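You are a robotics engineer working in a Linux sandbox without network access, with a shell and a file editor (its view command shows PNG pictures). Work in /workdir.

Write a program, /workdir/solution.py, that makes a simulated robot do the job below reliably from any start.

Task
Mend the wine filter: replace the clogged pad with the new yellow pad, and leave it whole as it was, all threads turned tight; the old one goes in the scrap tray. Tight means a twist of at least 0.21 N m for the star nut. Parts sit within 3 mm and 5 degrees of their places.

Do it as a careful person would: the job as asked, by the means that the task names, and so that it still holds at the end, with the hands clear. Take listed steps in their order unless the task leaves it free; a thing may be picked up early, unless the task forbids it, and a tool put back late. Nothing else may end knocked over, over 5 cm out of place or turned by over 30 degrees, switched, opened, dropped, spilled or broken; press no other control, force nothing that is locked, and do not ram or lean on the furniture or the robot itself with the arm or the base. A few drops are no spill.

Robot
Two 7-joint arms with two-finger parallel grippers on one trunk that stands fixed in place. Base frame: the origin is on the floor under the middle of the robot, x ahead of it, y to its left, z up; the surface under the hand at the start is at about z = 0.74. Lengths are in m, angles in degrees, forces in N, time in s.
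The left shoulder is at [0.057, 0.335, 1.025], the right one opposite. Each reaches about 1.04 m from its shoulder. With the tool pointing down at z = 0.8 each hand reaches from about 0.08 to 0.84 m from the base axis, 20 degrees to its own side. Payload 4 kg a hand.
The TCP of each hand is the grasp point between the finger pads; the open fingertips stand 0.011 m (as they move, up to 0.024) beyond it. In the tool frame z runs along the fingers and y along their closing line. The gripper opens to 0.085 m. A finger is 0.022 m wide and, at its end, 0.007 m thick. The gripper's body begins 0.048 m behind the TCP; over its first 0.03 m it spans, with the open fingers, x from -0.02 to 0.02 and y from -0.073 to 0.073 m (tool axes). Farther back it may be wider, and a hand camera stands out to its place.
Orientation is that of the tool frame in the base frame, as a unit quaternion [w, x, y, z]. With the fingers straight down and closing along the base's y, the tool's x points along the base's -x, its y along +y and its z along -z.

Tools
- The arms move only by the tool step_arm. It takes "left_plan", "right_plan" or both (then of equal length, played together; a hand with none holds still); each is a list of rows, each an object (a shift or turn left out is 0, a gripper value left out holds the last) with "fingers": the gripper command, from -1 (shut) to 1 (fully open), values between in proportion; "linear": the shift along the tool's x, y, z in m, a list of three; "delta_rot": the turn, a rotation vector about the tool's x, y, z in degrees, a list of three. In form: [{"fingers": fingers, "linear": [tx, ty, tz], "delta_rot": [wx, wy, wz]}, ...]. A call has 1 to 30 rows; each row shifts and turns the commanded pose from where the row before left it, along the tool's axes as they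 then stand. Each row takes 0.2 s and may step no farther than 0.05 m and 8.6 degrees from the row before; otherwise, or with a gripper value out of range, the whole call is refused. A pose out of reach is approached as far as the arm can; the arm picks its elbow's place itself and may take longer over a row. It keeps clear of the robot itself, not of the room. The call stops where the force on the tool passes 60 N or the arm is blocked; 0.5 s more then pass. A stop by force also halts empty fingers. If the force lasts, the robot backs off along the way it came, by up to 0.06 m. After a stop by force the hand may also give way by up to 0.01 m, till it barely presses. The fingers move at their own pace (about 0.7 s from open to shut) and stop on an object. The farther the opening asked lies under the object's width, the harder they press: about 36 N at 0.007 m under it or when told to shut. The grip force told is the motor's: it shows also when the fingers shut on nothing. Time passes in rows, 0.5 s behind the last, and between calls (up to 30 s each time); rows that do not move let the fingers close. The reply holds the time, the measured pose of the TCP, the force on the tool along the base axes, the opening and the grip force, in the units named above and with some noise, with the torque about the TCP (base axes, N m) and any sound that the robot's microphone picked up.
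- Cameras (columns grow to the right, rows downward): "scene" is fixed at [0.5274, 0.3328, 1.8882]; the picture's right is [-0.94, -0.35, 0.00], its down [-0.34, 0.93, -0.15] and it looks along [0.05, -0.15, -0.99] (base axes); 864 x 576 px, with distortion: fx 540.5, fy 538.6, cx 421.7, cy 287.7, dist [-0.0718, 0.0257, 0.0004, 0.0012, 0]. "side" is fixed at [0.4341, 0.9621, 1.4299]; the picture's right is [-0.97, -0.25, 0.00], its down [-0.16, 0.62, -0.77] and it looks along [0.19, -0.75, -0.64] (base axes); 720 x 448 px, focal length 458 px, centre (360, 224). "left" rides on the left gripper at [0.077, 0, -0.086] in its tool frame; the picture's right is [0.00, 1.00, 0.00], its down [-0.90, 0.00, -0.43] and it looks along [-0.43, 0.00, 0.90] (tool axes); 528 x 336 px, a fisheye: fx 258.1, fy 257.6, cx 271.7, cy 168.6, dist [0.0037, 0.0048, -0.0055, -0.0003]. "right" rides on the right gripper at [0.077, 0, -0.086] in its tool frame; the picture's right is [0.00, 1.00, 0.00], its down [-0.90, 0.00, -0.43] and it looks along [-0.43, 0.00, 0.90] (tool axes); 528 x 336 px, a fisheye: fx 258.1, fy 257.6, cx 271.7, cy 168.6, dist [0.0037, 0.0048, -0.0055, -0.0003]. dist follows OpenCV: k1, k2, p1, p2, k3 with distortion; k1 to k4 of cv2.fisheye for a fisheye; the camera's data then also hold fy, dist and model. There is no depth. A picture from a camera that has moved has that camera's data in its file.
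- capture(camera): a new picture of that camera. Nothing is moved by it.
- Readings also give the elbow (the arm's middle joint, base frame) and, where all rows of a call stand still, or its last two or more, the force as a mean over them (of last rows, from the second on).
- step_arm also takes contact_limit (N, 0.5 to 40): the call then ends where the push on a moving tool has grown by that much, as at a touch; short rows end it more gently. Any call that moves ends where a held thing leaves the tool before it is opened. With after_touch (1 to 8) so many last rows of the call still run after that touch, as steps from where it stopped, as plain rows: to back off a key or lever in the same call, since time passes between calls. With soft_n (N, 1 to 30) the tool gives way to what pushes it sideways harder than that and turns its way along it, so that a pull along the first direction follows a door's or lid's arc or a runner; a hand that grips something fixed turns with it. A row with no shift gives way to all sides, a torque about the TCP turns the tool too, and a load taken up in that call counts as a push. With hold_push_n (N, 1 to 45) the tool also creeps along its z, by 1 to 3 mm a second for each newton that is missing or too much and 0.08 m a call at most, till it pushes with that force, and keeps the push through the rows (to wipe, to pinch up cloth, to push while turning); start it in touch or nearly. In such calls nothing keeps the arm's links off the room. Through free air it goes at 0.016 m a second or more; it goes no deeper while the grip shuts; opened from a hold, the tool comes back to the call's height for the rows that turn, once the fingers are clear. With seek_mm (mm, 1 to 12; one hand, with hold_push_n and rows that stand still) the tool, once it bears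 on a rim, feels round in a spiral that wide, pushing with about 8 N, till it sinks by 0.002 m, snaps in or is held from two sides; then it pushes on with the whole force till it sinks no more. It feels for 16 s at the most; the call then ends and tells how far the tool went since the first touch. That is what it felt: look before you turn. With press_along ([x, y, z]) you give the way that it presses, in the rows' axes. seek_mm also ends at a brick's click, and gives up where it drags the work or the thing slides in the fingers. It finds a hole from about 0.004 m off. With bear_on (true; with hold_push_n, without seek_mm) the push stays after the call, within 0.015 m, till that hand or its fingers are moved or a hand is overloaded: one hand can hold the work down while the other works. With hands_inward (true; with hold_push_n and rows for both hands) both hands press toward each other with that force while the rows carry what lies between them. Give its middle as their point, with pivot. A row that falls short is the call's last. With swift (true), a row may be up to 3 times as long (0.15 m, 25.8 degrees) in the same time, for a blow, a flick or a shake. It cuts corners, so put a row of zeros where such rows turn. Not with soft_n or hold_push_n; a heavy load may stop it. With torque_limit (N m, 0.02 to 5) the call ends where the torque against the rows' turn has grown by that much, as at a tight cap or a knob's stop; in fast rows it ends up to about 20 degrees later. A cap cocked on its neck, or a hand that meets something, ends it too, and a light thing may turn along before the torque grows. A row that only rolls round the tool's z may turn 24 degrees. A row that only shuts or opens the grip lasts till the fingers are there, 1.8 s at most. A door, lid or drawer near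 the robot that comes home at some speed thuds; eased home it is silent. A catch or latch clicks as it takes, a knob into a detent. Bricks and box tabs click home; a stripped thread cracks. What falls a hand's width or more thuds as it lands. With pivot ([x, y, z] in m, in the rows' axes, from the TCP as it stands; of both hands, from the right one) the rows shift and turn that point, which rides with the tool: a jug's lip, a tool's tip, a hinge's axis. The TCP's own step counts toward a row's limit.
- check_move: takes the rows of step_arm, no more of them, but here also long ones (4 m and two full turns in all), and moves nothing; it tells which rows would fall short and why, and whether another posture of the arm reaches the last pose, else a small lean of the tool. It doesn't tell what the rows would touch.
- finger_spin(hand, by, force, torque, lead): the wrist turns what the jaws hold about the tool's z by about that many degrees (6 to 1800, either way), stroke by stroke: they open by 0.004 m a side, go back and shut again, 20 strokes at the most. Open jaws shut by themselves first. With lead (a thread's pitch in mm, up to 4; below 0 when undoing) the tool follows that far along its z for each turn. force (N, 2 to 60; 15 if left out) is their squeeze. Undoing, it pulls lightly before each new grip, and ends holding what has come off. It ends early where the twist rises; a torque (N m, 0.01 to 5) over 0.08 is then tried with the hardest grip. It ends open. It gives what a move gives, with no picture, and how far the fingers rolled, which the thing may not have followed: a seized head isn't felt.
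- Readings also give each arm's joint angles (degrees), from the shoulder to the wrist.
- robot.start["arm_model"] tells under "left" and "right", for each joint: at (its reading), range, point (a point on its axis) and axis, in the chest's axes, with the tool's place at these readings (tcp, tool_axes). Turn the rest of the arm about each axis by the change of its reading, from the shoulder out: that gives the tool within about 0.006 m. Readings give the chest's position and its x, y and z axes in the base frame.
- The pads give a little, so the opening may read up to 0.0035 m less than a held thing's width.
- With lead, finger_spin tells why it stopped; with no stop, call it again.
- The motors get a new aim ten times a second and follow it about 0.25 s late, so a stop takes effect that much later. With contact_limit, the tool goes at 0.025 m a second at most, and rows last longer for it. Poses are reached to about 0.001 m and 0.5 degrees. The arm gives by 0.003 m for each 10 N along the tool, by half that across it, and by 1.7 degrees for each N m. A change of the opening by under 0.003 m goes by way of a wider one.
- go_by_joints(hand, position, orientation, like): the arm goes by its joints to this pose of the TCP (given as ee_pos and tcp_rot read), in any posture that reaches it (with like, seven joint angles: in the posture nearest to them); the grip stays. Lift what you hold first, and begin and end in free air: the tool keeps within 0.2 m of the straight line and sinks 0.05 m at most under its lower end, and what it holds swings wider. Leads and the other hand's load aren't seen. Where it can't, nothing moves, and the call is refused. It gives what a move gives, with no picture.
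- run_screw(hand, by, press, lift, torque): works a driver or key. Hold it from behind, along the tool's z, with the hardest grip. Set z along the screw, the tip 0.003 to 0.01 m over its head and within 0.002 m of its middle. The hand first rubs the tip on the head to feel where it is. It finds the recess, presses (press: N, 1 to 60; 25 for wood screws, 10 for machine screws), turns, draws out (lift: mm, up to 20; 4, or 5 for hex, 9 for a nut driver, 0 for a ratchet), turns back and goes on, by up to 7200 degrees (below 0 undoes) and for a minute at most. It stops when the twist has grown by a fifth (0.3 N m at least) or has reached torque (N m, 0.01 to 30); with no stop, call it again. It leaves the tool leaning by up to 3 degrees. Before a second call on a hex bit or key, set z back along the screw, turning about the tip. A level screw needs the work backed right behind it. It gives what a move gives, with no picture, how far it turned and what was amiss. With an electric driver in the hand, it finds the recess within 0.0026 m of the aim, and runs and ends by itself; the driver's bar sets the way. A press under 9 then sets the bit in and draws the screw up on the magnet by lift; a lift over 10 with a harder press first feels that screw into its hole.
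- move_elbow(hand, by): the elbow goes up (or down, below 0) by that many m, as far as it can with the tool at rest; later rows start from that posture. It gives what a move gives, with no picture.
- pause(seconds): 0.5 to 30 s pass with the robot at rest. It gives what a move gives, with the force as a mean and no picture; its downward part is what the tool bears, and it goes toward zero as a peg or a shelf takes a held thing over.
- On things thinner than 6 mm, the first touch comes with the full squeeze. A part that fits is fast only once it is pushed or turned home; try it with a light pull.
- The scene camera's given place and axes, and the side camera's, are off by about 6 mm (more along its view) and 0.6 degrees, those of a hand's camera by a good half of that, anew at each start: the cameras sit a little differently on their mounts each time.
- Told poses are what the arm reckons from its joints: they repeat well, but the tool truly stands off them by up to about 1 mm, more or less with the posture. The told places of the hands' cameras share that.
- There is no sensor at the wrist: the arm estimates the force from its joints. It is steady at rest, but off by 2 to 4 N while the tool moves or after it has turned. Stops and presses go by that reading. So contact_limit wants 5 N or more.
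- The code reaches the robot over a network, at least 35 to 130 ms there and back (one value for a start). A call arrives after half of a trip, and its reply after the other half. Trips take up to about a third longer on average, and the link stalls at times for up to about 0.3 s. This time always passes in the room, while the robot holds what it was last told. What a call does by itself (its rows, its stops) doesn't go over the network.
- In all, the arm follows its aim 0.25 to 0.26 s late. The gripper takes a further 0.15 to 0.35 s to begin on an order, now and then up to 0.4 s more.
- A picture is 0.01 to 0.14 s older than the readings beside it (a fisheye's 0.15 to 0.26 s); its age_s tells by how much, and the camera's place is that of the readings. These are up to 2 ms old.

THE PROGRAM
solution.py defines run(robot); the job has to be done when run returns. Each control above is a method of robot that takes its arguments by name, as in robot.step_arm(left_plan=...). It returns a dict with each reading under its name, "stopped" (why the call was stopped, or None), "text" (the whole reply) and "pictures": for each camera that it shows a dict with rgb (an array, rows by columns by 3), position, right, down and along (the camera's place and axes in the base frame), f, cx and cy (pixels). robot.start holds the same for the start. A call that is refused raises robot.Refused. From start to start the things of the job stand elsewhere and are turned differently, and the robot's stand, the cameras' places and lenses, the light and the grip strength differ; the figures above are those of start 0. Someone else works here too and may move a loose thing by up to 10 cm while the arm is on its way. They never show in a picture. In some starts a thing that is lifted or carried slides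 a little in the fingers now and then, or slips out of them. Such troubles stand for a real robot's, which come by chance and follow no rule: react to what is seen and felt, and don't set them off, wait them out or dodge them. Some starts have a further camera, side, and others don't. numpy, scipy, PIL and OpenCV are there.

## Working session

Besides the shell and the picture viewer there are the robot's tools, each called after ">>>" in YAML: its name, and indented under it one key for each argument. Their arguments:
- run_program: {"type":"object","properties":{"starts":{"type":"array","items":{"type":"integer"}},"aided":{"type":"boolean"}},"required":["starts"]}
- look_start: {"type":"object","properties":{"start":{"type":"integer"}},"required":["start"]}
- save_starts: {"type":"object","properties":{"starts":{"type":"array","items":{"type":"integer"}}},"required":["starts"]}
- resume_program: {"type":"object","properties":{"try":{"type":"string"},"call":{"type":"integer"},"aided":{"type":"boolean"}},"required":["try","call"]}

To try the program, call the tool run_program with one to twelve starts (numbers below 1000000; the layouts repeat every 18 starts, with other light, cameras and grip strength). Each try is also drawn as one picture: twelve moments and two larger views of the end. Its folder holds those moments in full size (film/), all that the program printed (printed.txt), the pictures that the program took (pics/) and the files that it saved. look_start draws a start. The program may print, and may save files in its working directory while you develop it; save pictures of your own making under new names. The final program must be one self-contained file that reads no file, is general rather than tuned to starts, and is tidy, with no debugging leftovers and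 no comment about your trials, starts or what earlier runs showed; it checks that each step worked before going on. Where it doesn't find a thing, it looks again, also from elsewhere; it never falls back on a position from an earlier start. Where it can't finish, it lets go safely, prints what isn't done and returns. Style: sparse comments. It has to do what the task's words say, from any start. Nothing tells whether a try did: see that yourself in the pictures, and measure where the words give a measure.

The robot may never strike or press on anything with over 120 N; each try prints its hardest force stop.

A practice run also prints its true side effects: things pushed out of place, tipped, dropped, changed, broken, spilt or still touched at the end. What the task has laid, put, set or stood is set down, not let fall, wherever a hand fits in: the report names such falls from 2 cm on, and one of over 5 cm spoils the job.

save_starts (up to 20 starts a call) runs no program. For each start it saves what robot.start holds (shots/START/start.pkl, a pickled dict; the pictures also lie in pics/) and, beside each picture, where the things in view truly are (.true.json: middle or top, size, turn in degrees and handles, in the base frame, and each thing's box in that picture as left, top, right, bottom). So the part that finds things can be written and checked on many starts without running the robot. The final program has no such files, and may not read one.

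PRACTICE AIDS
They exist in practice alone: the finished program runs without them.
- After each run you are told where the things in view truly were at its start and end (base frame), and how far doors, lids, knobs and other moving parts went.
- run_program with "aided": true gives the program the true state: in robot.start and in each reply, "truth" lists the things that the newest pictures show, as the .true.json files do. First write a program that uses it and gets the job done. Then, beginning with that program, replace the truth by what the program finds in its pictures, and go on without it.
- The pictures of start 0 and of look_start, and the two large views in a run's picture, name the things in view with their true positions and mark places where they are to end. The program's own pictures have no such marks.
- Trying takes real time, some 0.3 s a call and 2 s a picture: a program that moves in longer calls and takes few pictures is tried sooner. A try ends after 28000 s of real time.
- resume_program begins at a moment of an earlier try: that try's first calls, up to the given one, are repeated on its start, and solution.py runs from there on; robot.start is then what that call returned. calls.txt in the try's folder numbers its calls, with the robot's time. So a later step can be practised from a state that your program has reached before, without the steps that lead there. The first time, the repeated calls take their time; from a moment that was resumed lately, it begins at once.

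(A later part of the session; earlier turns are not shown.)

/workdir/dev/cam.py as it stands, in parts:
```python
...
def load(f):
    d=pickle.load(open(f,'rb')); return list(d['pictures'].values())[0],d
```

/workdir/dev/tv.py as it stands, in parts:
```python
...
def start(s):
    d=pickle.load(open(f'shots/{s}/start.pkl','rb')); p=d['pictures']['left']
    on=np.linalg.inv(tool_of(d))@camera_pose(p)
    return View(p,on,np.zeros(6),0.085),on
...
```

```bash
cd /workdir && ls runs/020_start17 | grep -v '^c[0-9]' ; head -c 1500 runs/020_start17/calls.txt; echo; grep -n "out of reach" runs/020_start*/log.txt | cut -c1-330 | head -40; python3 -c "
import pickle
d=pickle.load(open('shots/0/start.pkl','rb'))
import pprint; pprint.pprint(d['arm_model']['left']); print(d['text'][:3000])"
```

```text
calls.txt
film
film.png
log.txt
pics
printed.txt
solution.py
stage00.pkl
stage01.pkl
stage02.pkl
stage03.pkl
stage04.pkl
1 3.4 s step_arm
2 4.5 s pause
3 7.7 s step_arm
4 8.8 s pause
5 8.9 s capture
6 9.9 s step_arm
7 11.0 s pause
8 11.2 s capture
9 12.1 s step_arm
10 13.2 s pause
11 13.3 s capture
12 15.8 s step_arm
13 16.9 s pause
14 17.0 s capture
15 21.7 s step_arm
16 22.9 s pause
17 23.0 s capture
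18 25.7 s step_arm
19 26.8 s pause
20 26.9 s capture
21 31.1 s step_arm
22 32.2 s pause
23 32.3 s capture
24 37.4 s step_arm
25 39.1 s step_arm
26 39.9 s step_arm
27 41.9 s step_arm
28 42.8 s step_arm
29 44.7 s step_arm
30 50.2 s step_arm
31 51.4 s step_arm
32 57.0 s step_arm
33 58.9 s step_arm
34 64.4 s step_arm
35 65.6 s step_arm
36 71.2 s step_arm
37 73.1 s step_arm
38 78.5 s step_arm
39 79.7 s step_arm
40 85.2 s step_arm
41 87.5 s step_arm
42 93.0 s step_arm
43 94.6 s step_arm
44 100.2 s step_arm
45 101.9 s step_arm
46 107.5 s step_arm
47 108.5 s step_arm
48 114.0 s step_arm
49 115.9 s step_arm
50 121.5 s step_arm
51 122.7 s step_arm
52 128.2 s step_arm
53 130.2 s step_arm
54 135.7 s step_arm
55 136.9 s step_arm
56 142.5 s step_arm
57 144.4 s step_arm
58 149.9 s step_arm
59 152.8 s step_arm
60 153.8 s step_arm
61 154.9 s pause
62 155.0 s capture
63 160.6 s step_arm
64 161.7 s pause
65 161.9 s capture
66 162.7 s step_arm
67 164.4 s step_arm
68 165.7 s step_arm
69 166.9 s step_arm
70 169.3 s step_arm
71 170.5 s pause
72 170.6 s capture
73 171.9 s step_arm
74 174.6 s step_arm
75 175.4 s step_arm
76 177.4 s step_arm
77 178.3 s step_arm
78 180.2 s step_arm
79 186.0 s step_arm
80 187.2 s step_arm
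8
runs/020_start11/log.txt:5:  #3 move<travel<locate t8/9 (685.1 157.6 954.2|63.76 t0.0) j7 79 F[-1.7  1.8  3.5] T0.14 w85.2/0  ['left hand out of reach, approached as far as the arm can: row 9 (row 9: joint 1 at its end (1 is at the shoulder); short by 0.006 m and 1.0 degrees)']
runs/020_start11/log.txt:6:  #4 move<travel<locate t9/11 (686.5 156.3 951.1|63.91 t0.2) j7 78 F[-1.5  2.4  1.9] T0.27 w85.2/0  ['left hand out of reach, approached as far as the arm can: row 1 (row 1: joint 1 at its end (1 is at the shoulder); short by 0.004 m and 0.0 degrees)']
runs/020_start11/log.txt:13:  #10 move<travel<get_ready t14/23 (706.2 167.5 918.4|10.21 t0.2) j7 134 F[ 0.9 -0.8  2. ] T-0.01 w85.2/0  ['left hand out of reach, approached as far as the arm can: row 8 (row 8: joint 1 at its end (1 is at the shoulder); short by 0.007 m and 8.0 degrees)']
runs/020_start11/log.txt:14:  #11 move<travel<get_ready t15/26 (707.7 168.2 917.2|8.38 t0.2) j7 136 F[-0.3 -0.2  2.6] T0.06 w85.2/0  ['left hand out of reach, approached as far as the arm can: row 1 (row 1: joint 1 at its end (1 is at the shoulder); short by 0.006 m and 6.0 degrees)']
runs/020_start11/log.txt:136:  #120 move<travel<pick t306/649 (689.3 150.8 927.9|153.87 t0.3) j7 -14 F[-1.2 -1.3 -1.5] T-0.17 w41.6/0  ['left hand out of reach, approached as far as the arm can: row 8 (row 8: joint 1 at its end (1 is at the shoulder); short by 0.009 m and 1.0 degrees)']
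runs/020_start11/log.txt:137:  #121 move<travel<pick t307/650 (692.8 153.4 927.1|154.35 t0.5) j7 -14 F[-1.3 -1.9 -2.1] T-0.08 w41.6/0  ['left hand out of reach, approached as far as the arm can: row 1 (row 1: joint 1 at its end (1 is at the shoulder); short by 0.005 m and 0.0 degrees)']
runs/020_start11/log.txt:230:  #194 move<travel<set_down t399/807 (507.2 43.5 924.7|138.53 t0.5) j7 -36 F[-2.3 -0.2 -2.2] T0.22 w28.0/41  ['left hand out of reach, approached as far as the arm can: row 6 (row 6: joint 1 at its end (1 is at the shoulder); short by 0.013 m and 6.0 degrees)']
runs/020_start11/log.txt:231:  #195 move<travel<set_down t400/809 (509.0 42.9 923.6|138.06 t0.4) j7 -35 F[-1.5 -0.1 -1.4] T0.18 w28.0/41  ['left hand out of reach, approached as far as the arm can: row 1 (row 1: joint 1 at its end (1 is at the shoulder); short by 0.016 m and 7.0 degrees)']
runs/020_start11/log.txt:235:  #198 move<set_down<put_aside t402/816 (509.8 42.1 921.3|137.18 t0.5) j7 -34 F[-0.8 -0.4 -1.5] T0.12 w28.0/41  ['left hand out of reach, approached as far as the arm can: row 1 (row 1: joint 1 at its end (1 is at the shoulder); short by 0.023 m and 7.0 degrees)']
runs/020_start11/log.txt:236:  #199 move<lower<set_down t402/818 (510.7 40.5 916.6|135.80 t0.7) j7 -31 F[ 0.7 -1.1  0.2] T0.01 w28.0/41  ['left hand out of reach, approached as far as the arm can: row 2 (row 2: joint 1 at its end (1 is at the shoulder); short by 0.005 m and 1.0 degrees)']
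runs/020_start11/log.txt:237:  #200 move<lower<set_down t404/820 (511.5 38.7 911.5|133.95 t1.1) j7 -32 F[-0.6  0.7 -0.8] T0.04 w28.0/41  ['left hand out of reach, approached as far as the arm can: row 2 (row 2: joint 1 at its end (1 is at the shoulder); short by 0.005 m and 1.0 degrees)']
runs/020_start11/log.txt:238:  #201 move<lower<set_down t405/824 (514.2 37.0 905.5|132.36 t1.3) j7 -28 F[-0.2  1.7  0.4] T0.04 w28.0/40  ['left hand out of reach, approached as far as the arm can: row 3 (row 3: joint 1 at its end (1 is at the shoulder); short by 0.006 m and 2.0 degrees)']
runs/020_start11/log.txt:241:  #204 move<travel<sightings t408/829 (515.7 38.7 950.2|132.83 t1.6) j7 -26 F[0.2 0.7 0.1] T-0.09 w41.6/0  ['left hand out of reach, approached as far as the arm can: row 1 (row 1: joint 1 at its end (1 is at the shoulder); short by 0.035 m and 1.0 degrees)']
runs/020_start11/log.txt:242:  #205 move<travel<sightings t409/830 (515.7 38.7 950.3|132.83 t1.6) j7 -26 F[0.4 0.6 0.4] T-0.08 w41.6/0  ['left hand out of reach, approached as far as the arm can: row 1 (row 1: joint 1 at its end (1 is at the shoulder); short by 0.035 m and 1.0 degrees)']
runs/020_start11/log.txt:254:  #214 move<travel<locate t421/858 (519.4 43.8 894.9|144.94 t0.2) j7 -41 F[-1.   1.5  1.5] T-0.01 w41.6/0  ['left hand out of reach, approached as far as the arm can: row 5 (row 5: joint 1 at its end (1 is at the shoulder); short by 0.011 m and 3.0 degrees)']
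runs/020_start11/log.txt:255:  #215 move<travel<locate t422/859 (520.2 43.4 894.2|144.98 t0.3) j7 -42 F[-2.1  2.1 -0.6] T-0.08 w41.6/0  ['left hand out of reach, approached as far as the arm can: row 1 (row 1: joint 1 at its end (1 is at the shoulder); short by 0.018 m and 5.0 degrees)']
runs/020_start11/log.txt:265:  #224 move<take<pick t432/877 (513.2 38.9 783.2|133.69 t0.4) j7 -36 F[1.1 1.  2.2] T-0.02 w28.0/41  ['left hand out of reach, approached as far as the arm can: row 1 (row 1: joint 1 at its end (1 is at the shoulder); short by 0.006 m and 0.0 degrees)']
runs/020_start11/log.txt:274:  #230 move<travel<set_down t439/896 (508.7 44.0 923.4|139.04 t0.2) j7 -35 F[-0.6  2.1 -1.3] T-0.06 w28.0/41  ['left hand out of reach, approached as far as the arm can: row 6 (row 6: joint 1 at its end (1 is at the shoulder); short by 0.013 m and 5.0 degrees)']
runs/020_start11/log.txt:275:  #231 move<travel<set_down t440/898 (508.7 44.2 923.4|138.53 t0.3) j7 -34 F[ 0.1  1.3 -1.4] T-0.03 w28.0/41  ['left hand out of reach, approached as far as the arm can: row 1 (row 1: joint 1 at its end (1 is at the shoulder); short by 0.017 m and 7.0 degrees)']
runs/020_start11/log.txt:279:  #234 move<set_down<put_aside t442/904 (510.9 42.0 916.1|135.95 t0.4) j7 -30 F[ 0.1  2.4 -1.7] T-0.03 w28.0/41  ['left hand out of reach, approached as far as the arm can: row 1 (row 1: joint 1 at its end (1 is at the shoulder); short by 0.018 m and 5.0 degrees)']
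runs/020_start11/log.txt:280:  #235 move<lower<set_down t443/907 (513.2 40.4 911.5|135.08 t0.5) j7 -31 F[ 2.7 -0.1  0.1] T0.09 w28.0/40  ['left hand out of reach, approached as far as the arm can: row 2 (row 2: joint 1 at its end (1 is at the shoulder); short by 0.006 m and 2.0 degrees)']
runs/020_start11/log.txt:281:  #236 move<lower<set_down t444/909 (513.6 38.8 907.9|133.69 t0.8) j7 -31 F[-0.8 -0.1 -1.8] T-0.12 w28.0/41  ['left hand out of reach, approached as far as the arm can: row 2 (row 2: joint 1 at its end (1 is at the shoulder); short by 0.006 m and 1.0 degrees)']
runs/020_start11/log.txt:282:  #237 move<lower<set_down t445/911 (513.7 37.5 903.9|132.72 t1.4) j7 -30 F[-1.6 -1.   0.1] T0.00 w28.0/41  ['left hand out of reach, approached as far as the arm can: row 2 (row 2: joint 1 at its end (1 is at the shoulder); short by 0.006 m and 1.0 degrees)']
runs/020_start11/log.txt:285:  #240 move<travel<sightings t448/915 (513.7 40.1 949.0|132.82 t1.4) j7 -26 F[ 0.1 -0.4  1.2] T-0.08 w40.8/0  ['left hand out of reach, approached as far as the arm can: row 1 (row 1: joint 1 at its end (1 is at the shoulder); short by 0.037 m and 1.0 degrees)']
runs/020_start11/log.txt:286:  #241 move<travel<sightings t449/917 (515.2 39.2 950.1|132.82 t1.4) j7 -25 F[-0.3 -1.   0.9] T-0.09 w40.8/0  ['left hand out of reach, approached as far as the arm can: row 1 (row 1: joint 1 at its end (1 is at the shoulder); short by 0.034 m and 1.0 degrees)']
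runs/020_start11/log.txt:298:  #250 move<travel<locate t461/942 (519.8 42.3 894.4|147.23 t0.2) j7 -44 F[-3.1 -1.1  1.3] T-0.10 w40.8/0  ['left hand out of reach, approached as far as the arm can: row 5 (row 5: joint 1 at its end (1 is at the shoulder); short by 0.011 m and 3.0 degrees)']
runs/020_start11/log.txt:299:  #251 move<travel<locate t462/943 (521.0 42.2 893.6|146.65 t0.2) j7 -43 F[-2.4 -0.5  1.8] T-0.06 w40.8/0  ['left hand out of reach, approached as far as the arm can: row 1 (row 1: joint 1 at its end (1 is at the shoulder); short by 0.017 m and 5.0 degrees)']
runs/020_start11/log.txt:305:  #256 move<settle<take t467/950 (513.1 38.5 812.9|136.57 t0.7) j7 -39 F[-0.8  0.2  3. ] T0.12 w41.6/0  ['left hand out of reach, approached as far as the arm can: row 1 (row 1: joint 1 at its end (1 is at the shoulder); short by 0.003 m and 1.0 degrees)']
runs/020_start11/log.txt:318:  #266 move<travel<set_down t480/970 (509.1 41.1 921.1|136.21 t0.5) j7 -32 F[ 2.  -1.5  0.9] T0.03 w28.0/41  ['left hand out of reach, approached as far as the arm can: row 6 (row 6: joint 1 at its end (1 is at the shoulder); short by 0.007 m and 3.0 degrees)']
runs/020_start11/log.txt:319:  #267 move<travel<set_down t480/972 (510.5 41.1 920.7|135.69 t0.3) j7 -31 F[1.  0.3 1.7] T0.00 w28.0/40  ['left hand out of reach, approached as far as the arm can: row 1 (row 1: joint 1 at its end (1 is at the shoulder); short by 0.019 m and 8.0 degrees)']
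runs/020_start11/log.txt:323:  #270 move<set_down<put_aside t482/978 (510.7 39.2 916.2|134.36 t0.8) j7 -31 F[ 1.5 -0.9  0.4] T0.05 w28.0/41  ['left hand out of reach, approached as far as the arm can: row 1 (row 1: joint 1 at its end (1 is at the shoulder); short by 0.025 m and 7.0 degrees)']
runs/020_start11/log.txt:324:  #271 move<lower<set_down t483/980 (511.3 38.2 912.6|133.23 t0.8) j7 -29 F[-0.4  1.6 -0.1] T0.01 w28.0/41  ['left hand out of reach, approached as far as the arm can: row 2 (row 2: joint 1 at its end (1 is at the shoulder); short by 0.006 m and 1.0 degrees)']
runs/020_start11/log.txt:325:  #272 move<lower<set_down t484/981 (511.8 35.9 906.9|131.49 t1.3) j7 -28 F[ 1.7  0.3 -1.1] T0.04 w28.0/41  ['left hand out of reach, approached as far as the arm can: row 2 (row 2: joint 1 at its end (1 is at the shoulder); short by 0.005 m and 1.0 degrees)']
runs/020_start11/log.txt:326:  #273 move<lower<set_down t485/983 (513.5 35.5 906.1|130.97 t1.3) j7 -28 F[ 0.4 -0.9  0.6] T-0.04 w28.0/41  ['left hand out of reach, approached as far as the arm can: row 1 (row 1: joint 1 at its end (1 is at the shoulder); short by 0.003 m and 1.0 degrees)']
runs/020_start11/log.txt:329:  #276 move<travel<sightings t488/987 (513.3 38.3 950.6|130.98 t1.5) j7 -26 F[-1.  -2.   1.3] T-0.14 w40.8/0  ['left hand out of reach, approached as far as the arm can: row 1 (row 1: joint 1 at its end (1 is at the shoulder); short by 0.036 m and 1.0 degrees)']
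runs/020_start11/log.txt:330:  #277 move<travel<sightings t489/987 (515.0 37.5 951.6|130.98 t1.5) j7 -24 F[-1.7 -0.9  1.5] T-0.08 w40.8/0  ['left hand out of reach, approached as far as the arm can: row 1 (row 1: joint 1 at its end (1 is at the shoulder); short by 0.034 m and 1.0 degrees)']
runs/020_start17/log.txt:127:  #112 move<travel<set_down t296/556 (502.7 38.4 864.4|-171.17 t0.4) j7 -88 F[-0.2 -0.2 -0.5] T0.04 w28.4/40  ['left hand out of reach, approached as far as the arm can: row 9 (row 9: joint 1 at its end (1 is at the shoulder); short by 0.005 m and 6.0 degrees)']
runs/020_start17/log.txt:128:  #113 move<travel<set_down t297/558 (504.1 36.7 864.6|-175.30 t0.4) j7 -86 F[-0.1 -0.7  1.2] T0.01 w28.4/40  ['left hand out of reach, approached as far as the arm can: row 1 (row 1: joint 1 at its end (1 is at the shoulder); short by 0.003 m and 4.0 degrees)']
runs/020_start17/log.txt:132:  #116 move<set_down<put_aside t299/564 (503.8 36.8 862.0|-177.82 t0.5) j7 -84 F[-0.7 -0.8  1.1] T0.09 w28.4/40  ['left hand out of reach, approached as far as the arm can: row 1 (row 1: joint 1 at its end (1 is at the shoulder); short by 0.006 m and 6.0 degrees)']
runs/020_start17/log.txt:133:  #117 move<lower<set_down t300/565 (504.6 34.9 858.7|178.06 t1.1) j7 -78 F[-1.4  1.5 -0.2] T-0.17 w28.4/40  ['left hand out of reach, approached as far as the arm can: row 2 (row 2: joint 1 at its end (1 is at the shoulder); short by 0.006 m and 5.0 degrees)']
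{'at': [-31.64, 14.2, -44.8, 83.69, 10.01, 86.18, 167.14],
 'axis': [[0.0, 0.0, -1.0],
          [-0.5246, 0.8513, 0.0],
          [0.2089, 0.1287, 0.9694],
          [0.2093, 0.9624, -0.1729],
          [0.9725, -0.2234, -0.0665],
          [0.2239, 0.9746, 0.0005],
          [0.0002, 0.0004, -1.0]],
 'point': [[0.06, 0.33, -0.1284],
           [0.0572, 0.3346, 0.0],
           [0.0978, 0.3671, 0.2039],
           [0.1404, 0.388, 0.409],
           [0.3418, 0.3353, 0.3962],
           [0.4447, 0.3115, 0.3892],
           [0.4447, 0.3114, 0.2217]],
 'range': [[-175.0, 175.0],
           [-126.0, 126.0],
           [-175.0, 175.0],
           [2.0, 145.0],
           [-175.0, 175.0],
           [-117.0, 117.0],
           [-175.0, 175.0]],
 'slides': [False, False, False, False, False, False, False],
 'tcp': [0.4448, 0.3115, 0.0797],
 'tool_axes': [[-1.0, 0.0014, -0.0002],
               [0.0014, 1.0, 0.0004],
               [0.0002, 0.0004, -1.0]]}
time: 0.0
left_ee_pos: [0.4448, 0.3115, 1.1044]
left_tcp_rot: [0.0, 0.001, 1.0, 0.0]
left_force: [0.0, 0.0, 0.0]
left_wrist_torque: [0.0, 0.0, 0.0]
left_grip_width: 0.0851
left_finger_force: 0.0
left_joint angles: [-31.6, 14.2, -44.8, 83.7, 10.0, 86.2, 167.1]
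left_elbow: [0.1399, 0.388, 1.434]
right_ee_pos: [0.4434, -0.1221, 1.0725]
right_tcp_rot: [0.0, 0.0, 1.0, 0.0]
right_force: [0.0, 0.0, 0.0]
right_wrist_torque: [0.0, 0.0, 0.0]
right_grip_width: 0.0851
right_finger_force: 0.2
right_joint angles: [9.0, 19.6, -28.1, 80.1, 9.2, 82.5, 143.1]
right_elbow: [0.1981, -0.3141, 1.422]
chest position: [-0.0, 0.0, 1.0248]
chest axes: [[1.0, 0.0, 0.0], [0.0, 1.0, 0.0], [0.0, 0.0, 1.0]]
```

```bash
cd /workdir && sed -n 1,124p runs/020_start17/log.txt | cut -c1-170 | grep -v "grip<" | head -90; ls dev
```

```text
STAGE 0 measure the filter at call 0
  #1 move<get_ready<carry_out t3/3 (456.9 294.9 1050.2|0.23 t0.0) j7 128 F[ 0.   1.3 -0.7] T0.02 w85.3/0  
  #2 rest<get_ready<carry_out t4/4 (456.9 294.8 1050.2|0.23 t0.1) j7 128 F[ 0.3  0.6 -0.3] T0.05 w85.3/0  
    spot filter base (538.0 127.9 728.9|78.31 t0.4) n67 sh0.92 exp False [([0.514, 0.14, 0.78], -103.0, 0)]
  #3 move<travel<locate t8/8 (538.0 128.1 949.4|78.55 t0.5) j7 48 F[-0.6  0.6  0.1] T0.02 w85.3/0  
  #4 rest<look<locate<get_ready t9/10 (537.9 128.3 950.1|78.23 t0.3) j7 48 F[-1.6  0.7  0.2] T-0.04 w85.3/0  
  #5 capture
    spot filter base (530.9 141.6 735.5|76.38 t0.5) n84 sh0.92 exp (538.0 127.9 728.9|78.31 t0.4) [([0.514, 0.14, 0.78], -103.0, 0)]
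  #6 move<travel<locate t10/12 (531.2 141.8 950.0|76.51 t0.1) j7 50 F[-1.8  1.2 -0.5] T0.07 w85.3/0  
  #7 rest<look<locate<get_ready t11/13 (531.0 141.6 950.1|76.51 t0.2) j7 50 F[-1.   0.3  0.7] T0.07 w85.3/0  
  #8 capture
    spot filter base (531.1 139.7 738.2|76.70 t0.2) n89 sh1.00 exp (530.9 141.6 735.5|76.38 t0.5) [([0.514, 0.14, 0.78], -103.0, 0)]
  #9 move<travel<get_ready t12/16 (518.6 173.5 930.5|76.35 t0.1) j7 51 F[ 0.4 -0.6  1.5] T-0.12 w85.3/0  
  #10 rest<look<get_ready<carry_out t13/17 (518.6 173.3 930.1|76.51 t0.0) j7 51 F[ 0.4 -0.7  1.3] T-0.14 w85.3/0  
  #11 capture
  #12 move<travel<get_ready t16/22 (571.4 144.5 915.5|6.54 t0.1) j7 116 F[ 1.5  0.2 -0.8] T-0.06 w85.3/0  
  #13 rest<look<get_ready<carry_out t17/23 (571.1 144.5 915.5|6.77 t0.1) j7 115 F[ 1.2  0.4 -1.1] T0.02 w85.3/0  
  #14 capture
  #15 move<travel<get_ready t22/29 (496.4 168.2 914.6|166.67 t0.0) j7 -32 F[-3.   1.7  0.2] T-0.09 w85.3/0  
  #16 rest<look<get_ready<carry_out t23/31 (496.6 168.5 915.0|166.56 t0.1) j7 -32 F[-2.1  1.2  0.6] T-0.10 w85.3/0  
  #17 capture
  #18 move<travel<get_ready t26/35 (518.6 111.9 930.0|-113.26 t0.1) j7 -117 F[-1.4  0.8  1.1] T-0.10 w85.3/0  
  #19 rest<look<get_ready<carry_out t27/35 (518.6 112.0 930.2|-113.41 t0.3) j7 -117 F[-1.2  0.4  1.8] T-0.10 w85.3/0  
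  #20 capture
    spot pad board (610.4 447.8 740.0|83.32 t0.0) n106 sh0.97 exp False [([0.61, 0.446, 0.751], -97.0, 0)]
    spot yellow pad (536.6 457.2 762.0|83.35 t0.0) n142 sh1.00 exp False [([0.536, 0.455, 0.764], -97.0, 0)]
    spot scrap tray (559.0 -201.9 740.0|94.36 t0.0) n79 sh0.92 exp False [([0.556, -0.183, 0.751], -86.0, 0)]
mount [ 2.44 -2.15 -3.11 -0.17  0.2   0.03] (527.3 138.0 740.0|76.78 t0.0)
STAGE 1 take off the first nut at call 20
  #21 move<travel<locate t31/44 (527.5 138.2 950.3|-103.23 t0.3) j7 -122 F[-0.1  0.5  1.7] T-0.08 w85.3/0  
  #22 rest<look<locate<grasp_on_stud t32/45 (527.4 137.8 950.0|-103.40 t0.2) j7 -122 F[0.4 0.6 2.2] T-0.11 w85.3/0  
  #23 capture
    spot filter base (527.2 137.8 740.0|76.81 t0.0) n89 sh1.00 exp (527.3 138.0 740.0|76.78 t0.0) [([0.514, 0.14, 0.78], -103.0, 0)]
  #24 move<travel<grasp_on_stud t37/52 (543.3 206.1 879.2|76.51 t0.2) j7 40 F[-0.9  1.7  2.1] T-0.11 w45.2/0  
  #25 roll<grasp_on_stud<unscrew t39/55 (542.9 205.4 879.6|16.55 t0.3) j7 96 F[-0.1  0.1  1.7] T-0.03 w45.2/0  
  #26 move<settle<grasp_on_stud t40/56 (543.3 205.8 869.9|16.91 t0.3) j7 96 F[0.2 1.  0.2] T0.04 w45.2/0  
  #27 move<lower<grasp_on_stud t42/58 (543.0 205.6 839.0|16.91 t0.3) j7 95 F[ 0.2 -0.5  0.2] T-0.04 w45.2/0  
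  #28 move<settle<grasp_on_stud t43/59 (543.1 205.6 839.4|16.91 t0.3) j7 95 F[ 0.3 -0.3  0.4] T-0.09 w45.2/0  
  #30 roll<unscrew<take_nut_off t50/82 (543.0 205.7 840.5|-42.82 t0.3) j7 -175 F[-2.4 -2.2  0.7] T-0.24 w28.4/40  
  #32 roll<unscrew<take_nut_off t57/93 (544.0 205.9 840.9|16.68 t0.3) j7 94 F[ 0.1 -0.9 -0.7] T-0.01 w41.2/0  
  #34 roll<unscrew<take_nut_off t64/119 (543.7 205.0 841.9|-42.71 t0.3) j7 -172 F[-1.  -4.2 -0.5] T-0.07 w28.4/40  
  #36 roll<unscrew<take_nut_off t71/128 (543.5 206.0 840.7|16.79 t0.3) j7 94 F[-1.5 -0.8  1.8] T-0.11 w41.2/0  
  #38 roll<unscrew<take_nut_off t78/148 (543.2 205.5 841.4|-42.92 t0.2) j7 -173 F[-1.7 -3.6 -0.7] T-0.15 w28.4/40  
  #40 roll<unscrew<take_nut_off t85/158 (543.5 205.5 841.8|16.55 t0.4) j7 94 F[-0.6 -0.8  0.1] T-0.08 w41.2/0  
  #42 roll<unscrew<take_nut_off t93/184 (543.1 205.5 842.9|-42.96 t0.4) j7 -173 F[-2.5 -3.5  0. ] T-0.25 w28.4/40  
  #44 roll<unscrew<take_nut_off t100/201 (543.1 205.4 843.1|16.68 t0.2) j7 94 F[-0.2 -1.4 -0.6] T-0.17 w41.2/0  
  #46 roll<unscrew<take_nut_off t108/226 (543.4 205.2 844.6|-42.92 t0.2) j7 -172 F[-2.3 -2.7  0.9] T-0.04 w28.4/40  
  #48 roll<unscrew<take_nut_off t114/236 (543.6 205.9 844.7|16.55 t0.1) j7 94 F[ 0.9 -2.5  0.7] T-0.04 w41.2/0  
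  #50 roll<unscrew<take_nut_off t122/252 (543.3 205.6 845.4|-43.18 t0.2) j7 -173 F[-1.8 -3.4  0.7] T-0.08 w28.4/40  
  #52 roll<unscrew<take_nut_off t128/260 (543.9 205.9 844.9|16.44 t0.3) j7 94 F[-0.5  0.3 -0.4] T-0.04 w41.2/0  
  #54 roll<unscrew<take_nut_off t136/275 (543.5 205.2 846.1|-42.92 t0.3) j7 -174 F[-3.  -1.2  1. ] T-0.12 w28.4/40  
  #56 roll<unscrew<take_nut_off t142/283 (543.3 205.7 845.7|16.55 t0.3) j7 94 F[ 0.5 -1.7 -0.2] T0.00 w41.2/0  
  #58 roll<unscrew<take_nut_off t150/303 (543.4 205.6 847.1|-43.07 t0.2) j7 -172 F[-2.  -0.9  0.7] T-0.03 w28.4/40  
  #59 slide<pulls_off<unscrew t153/308 (543.3 206.0 857.1|-43.18 t0.3) j7 -171 F[ 0.6  0.8 -1. ] T-0.04 w28.4/40  
  #60 slide<unscrew<take_nut_off t154/310 (543.1 205.8 864.8|-43.18 t0.3) j7 -171 F[ 0.4 -1.5 -1.1] T-0.16 w28.4/40  
  #61 rest<look<unscrew<take_nut_off t155/311 (542.9 205.8 864.5|-43.18 t0.3) j7 -171 F[ 0.2 -1.4 -0.8] T-0.11 w28.4/40  
  #62 capture
    refit first star nut [-0.68  0.68  1.54 -0.5   0.43  0.23] n23 sh1.00  (542.5 206.6 834.9|-42.93 t0.5) [([0.543, 0.206, 0.847], 137.0, 0), ([0.511, 0.069, 0.821], -10
  #63 move<travel<set_down t161/324 (396.3 241.4 801.3|136.93 t0.5) j7 -37 F[-0.9  2.4  2.1] T-0.20 w28.4/40  
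  #64 rest<look<set_down<put_aside t162/326 (396.2 241.3 801.4|137.08 t0.5) j7 -37 F[-1.   2.5  1.5] T-0.18 w28.4/40  
  #65 capture
    refit first star nut [-0.98  0.71  1.78 -0.43  0.84  0.42] n23 sh1.00  (396.7 240.6 772.0|137.58 t0.8) [([0.396, 0.24, 0.784], -43.0, 1), ([0.511, 0.069, 0.821], -103
  #66 move<set_down<put_aside t163/332 (395.7 241.2 785.0|136.56 t0.9) j7 -38 F[-1.5  0.4  0. ] T-0.11 w28.4/40  
  #67 move<lower<set_down t164/335 (395.9 241.0 770.8|136.56 t1.0) j7 -40 F[0.3 0.5 3.3] T0.03 w28.4/40 stopped in row 4 (left hand): the force on the tool changed by as 
  #69 slide<release<set_down t167/338 (396.6 241.0 815.9|136.56 t0.8) j7 -35 F[ 0.1 -0.6  2.2] T-0.12 w41.2/0  
STAGE 2 take off the second nut at call 69
  #70 move<travel<locate t169/341 (526.7 138.2 950.3|76.68 t0.2) j7 36 F[1.7 0.5 0.8] T0.08 w41.2/0  
  #71 rest<look<locate<grasp_on_stud t170/342 (526.9 138.0 950.1|76.93 t0.3) j7 36 F[1.7 0.7 1.4] T0.01 w41.2/0  
  #72 capture
    spot filter base (527.4 138.1 740.0|76.74 t0.0) n80 sh1.00 exp (527.2 137.8 740.0|76.81 t0.0) [([0.514, 0.14, 0.78], -103.0, 0)]
  #73 move<travel<grasp_on_stud t172/346 (511.4 69.9 878.7|76.93 t0.2) j7 27 F[0.9 0.4 2.2] T0.12 w45.2/0  
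  #74 roll<grasp_on_stud<unscrew t175/350 (511.8 70.4 879.1|-43.43 t0.0) j7 142 F[ 4.4 -1.3 -1.2] T0.14 w45.2/0  
  #75 move<settle<grasp_on_stud t175/351 (511.6 69.7 869.0|-43.07 t0.1) j7 142 F[ 5.5 -1.3 -1.1] T0.27 w45.2/0  
  #76 move<lower<grasp_on_stud t177/353 (511.8 70.2 838.7|-43.07 t0.1) j7 141 F[-1.2  1.4 -0.6] T-0.01 w45.2/0  
  #77 move<settle<grasp_on_stud t178/354 (511.9 70.1 839.1|-43.07 t0.1) j7 141 F[-1.3  1.5 -0.2] T0.03 w45.2/0  
  #79 roll<unscrew<take_nut_off t186/378 (510.9 69.3 840.2|-103.33 t0.1) j7 -145 F[-5.6 -0.3  1.5] T-0.38 w28.4/40  
  #81 roll<unscrew<take_nut_off t193/386 (511.6 70.7 840.1|-43.58 t0.3) j7 141 F[-2.6  0.8 -0.1] T-0.02 w41.2/0  
  #83 roll<unscrew<take_nut_off t201/405 (511.0 70.0 841.2|-103.32 t0.1) j7 -144 F[-7.3  0.3  1.5] T-0.30 w28.4/40  
  #85 roll<unscrew<take_nut_off t208/410 (511.4 70.0 841.8|-43.58 t0.1) j7 141 F[-2.7  1.1 -0.9] T-0.09 w41.2/0  
  #87 roll<unscrew<take_nut_off t216/427 (510.9 69.8 842.7|-103.07 t0.2) j7 -145 F[-8.2 -1.2  1.9] T-0.30 w28.4/40  
  #89 roll<unscrew<take_nut_off t222/434 (511.1 70.0 842.8|-43.54 t0.1) j7 141 F[-2.7  1.  -0.2] T-0.04 w41.2/0  
  #91 roll<unscrew<take_nut_off t230/451 (511.2 69.9 843.9|-103.23 t0.3) j7 -144 F[-6.6 -0.3  2.1] T-0.26 w28.4/40  
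  #93 roll<unscrew<take_nut_off t237/456 (511.5 70.2 842.6|-43.54 t0.2) j7 141 F[-2.8 -0.2 -1.4] T-0.05 w41.2/0  
  #95 roll<unscrew<take_nut_off t244/471 (511.1 69.9 843.8|-103.07 t0.3) j7 -145 F[-7.1 -1.8  2.4] T-0.40 w28.4/41  
  #97 roll<unscrew<take_nut_off t252/476 (511.3 70.6 844.0|-43.58 t0.1) j7 141 F[-1.8  1.3 -0.3] T-0.11 w41.2/0  
  #99 roll<unscrew<take_nut_off t259/492 (511.2 69.9 845.1|-103.24 t0.1) j7 -145 F[-6.8  0.   2.3] T-0.24 w28.4/40  
  #101 roll<unscrew<take_nut_off t266/497 (511.4 70.2 845.3|-43.54 t0.2) j7 141 F[-1.7 -0.2  0.7] T-0.14 w41.2/0  
  #103 roll<unscrew<take_nut_off t274/516 (511.1 70.0 846.5|-103.07 t0.1) j7 -145 F[-7.3 -1.   1.4] T-0.39 w28.4/40  
  #105 roll<unscrew<take_nut_off t281/523 (511.6 70.0 846.6|-43.43 t0.1) j7 141 F[-3.   1.4 -1.7] T-0.03 w41.2/0  
  #107 roll<unscrew<take_nut_off t288/542 (511.2 69.9 847.7|-102.98 t0.1) j7 -144 F[-5.1  0.4  1.6] T-0.34 w28.4/40  
build.py
cam.py
harness.py
lib0.py
mont.py
mount0.npy
mount11.npy
mount16.npy
mount5.npy
o1.py
o2.py
t1.py
t10.py
t11.py
t12.py
t13.py
t14.py
t15.py
t16.py
t2.py
t3.py
t4.py
t5.py
t6.py
t7.py
t8.py
t9.py
task.py
task_v1.py
tv.py
vis.py
x1.py
x2.py
```

```bash
cd /workdir && python3 - <<'E'
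import pickle,glob
for s in range(18):
    d=pickle.load(open(f'shots/{s}/start.pkl','rb'))
    print(s,d['left_joint angles'],d['left_elbow'],d['left_ee_pos'],d['arm_model']['left']['range'][0],d['arm_model']['left']['point'][1], d['chest position'])
E
grep -c "out of reach" runs/020_start*/log.txt; cat dev/x2.py | head -30
```

```text
0 [-31.6, 14.2, -44.8, 83.7, 10.0, 86.2, 167.1] [0.1399, 0.388, 1.434] [0.4448, 0.3115, 1.1044] [-175.0, 175.0] [0.0572, 0.3346, 0.0] [-0.0, 0.0, 1.0248]
1 [-5.3, 18.7, -23.7, 80.7, 7.5, 82.2, 161.7] [0.1922, 0.3479, 1.424] [0.4853, 0.2441, 1.0726] [-175.0, 175.0] [0.0595, 0.3353, 0.0] [0.0001, 0.0, 1.0248]
2 [-0.2, 8.6, -22.5, 79.5, 3.2, 92.7, 157.9] [0.1201, 0.3361, 1.441] [0.4079, 0.2119, 1.1465] [-175.0, 175.0] [0.06, 0.3354, 0.0] [0.0001, -0.0001, 1.0249]
3 [-8.8, 23.8, -35.7, 79.3, 13.8, 81.3, 153.4] [0.2228, 0.3621, 1.4109] [0.4982, 0.2171, 1.0561] [-175.0, 175.0] [0.0592, 0.3353, 0.0] [0.0001, -0.0, 1.0249]
4 [20.0, 21.1, 38.4, 83.4, -13.1, 80.0, -161.2] [0.2082, 0.283, 1.4158] [0.5034, 0.3765, 1.0511] [-175.0, 175.0] [0.0618, 0.3351, 0.0] [0.0001, 0.0001, 1.0247]
5 [-19.2, 25.2, -48.2, 83.1, 18.7, 80.0, 150.5] [0.222, 0.395, 1.4079] [0.4888, 0.2361, 1.0458] [-175.0, 175.0] [0.0582, 0.3351, 0.0] [0.0002, -0.0001, 1.0248]
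6 [-31.6, 26.8, -65.2, 79.9, 24.2, 88.3, 148.0] [0.212, 0.434, 1.4029] [0.4763, 0.264, 1.0869] [-175.0, 175.0] [0.0572, 0.3346, 0.0] [-0.0001, 0.0, 1.0249]
7 [-0.2, 14.3, -30.4, 86.8, 7.5, 80.8, 149.5] [0.1611, 0.3371, 1.433] [0.426, 0.1743, 1.0745] [-175.0, 175.0] [0.06, 0.3354, 0.0] [0.0001, -0.0, 1.0249]
8 [-12.1, 17.1, -28.6, 82.5, 8.0, 82.3, 163.5] [0.1769, 0.3611, 1.4279] [0.474, 0.2655, 1.0778] [-175.0, 175.0] [0.0589, 0.3353, 0.0] [-0.0001, 0.0001, 1.0249]
9 [-9.9, 11.0, -16.5, 82.3, 3.3, 87.0, 173.5] [0.136, 0.3488, 1.4379] [0.4481, 0.3075, 1.1133] [-175.0, 175.0] [0.0591, 0.3353, 0.0] [-0.0001, -0.0001, 1.0248]
10 [-24.9, 23.1, -50.4, 85.4, 17.8, 79.7, 153.6] [0.2021, 0.4053, 1.4141] [0.4773, 0.2603, 1.0507] [-175.0, 175.0] [0.0577, 0.3349, 0.0] [0.0001, -0.0001, 1.0248]
11 [125.1, -36.3, 81.7, 87.9, 36.1, 96.6, 139.5] [0.2089, 0.5231, 1.3681] [0.4423, 0.3166, 1.098] [-175.0, 175.0] [0.0644, 0.3269, 0.0] [-0.0001, 0.0001, 1.0247]
12 [-34.5, 19.0, -72.5, 86.8, 18.2, 87.3, 142.2] [0.1629, 0.4119, 1.4251] [0.4069, 0.2141, 1.1027] [-175.0, 175.0] [0.057, 0.3344, 0.0] [0.0001, -0.0, 1.0247]
13 [-21.7, 22.2, -46.7, 83.4, 16.1, 81.3, 154.7] [0.2011, 0.3939, 1.416] [0.4799, 0.2554, 1.0612] [-175.0, 175.0] [0.058, 0.335, 0.0] [0.0001, 0.0001, 1.0248]
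14 [-15.1, 20.5, -36.5, 84.4, 12.2, 79.1, 158.0] [0.1971, 0.3739, 1.42] [0.4815, 0.2518, 1.053] [-175.0, 175.0] [0.0586, 0.3352, 0.0] [-0.0001, -0.0, 1.0247]
15 [38.5, 22.8, 70.2, 79.7, -21.3, 92.0, -150.6] [0.1981, 0.233, 1.4098] [0.4747, 0.3821, 1.1098] [-175.0, 175.0] [0.0633, 0.3342, 0.0] [-0.0002, -0.0002, 1.0248]
16 [-33.8, 19.0, -56.0, 78.9, 15.6, 90.2, 159.4] [0.1651, 0.4099, 1.4238] [0.4571, 0.2933, 1.1175] [-175.0, 175.0] [0.057, 0.3345, 0.0] [0.0001, 0.0001, 1.0249]
17 [132.3, -46.1, 78.8, 92.7, 45.3, 96.2, 127.8] [0.2689, 0.5439, 1.321] [0.4569, 0.2948, 1.0502] [-175.0, 175.0] [0.064, 0.3264, 0.0] [0.0001, -0.0001, 1.0247]
runs/020_start0/log.txt:0
runs/020_start10/log.txt:0
runs/020_start11/log.txt:36
runs/020_start12/log.txt:0
runs/020_start13/log.txt:0
runs/020_start14/log.txt:0
runs/020_start15/log.txt:0
runs/020_start17/log.txt:10
runs/020_start2/log.txt:0
runs/020_start4/log.txt:0
runs/020_start5/log.txt:0
runs/020_start7/log.txt:0

_screw=Job.screw_on
def exp(self, nut):
    if nut is not NUTS[0]: return _screw(self, nut)
    hand=self.hand
    hand.grip(NUT_LIGHT); hand.roll(60); self.leave_nut(nut, self.where[BASE])
Job.screw_on=exp
_leave=Job.leave_nut
def leave(self, nut, base):
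    _leave(self, nut, base); self.robot.capture(camera='left')
    L('   >> left', nut.name, self.flats[nut], truth_of(nut), truth_of(HEAD))
Job.leave_nut=leave
```

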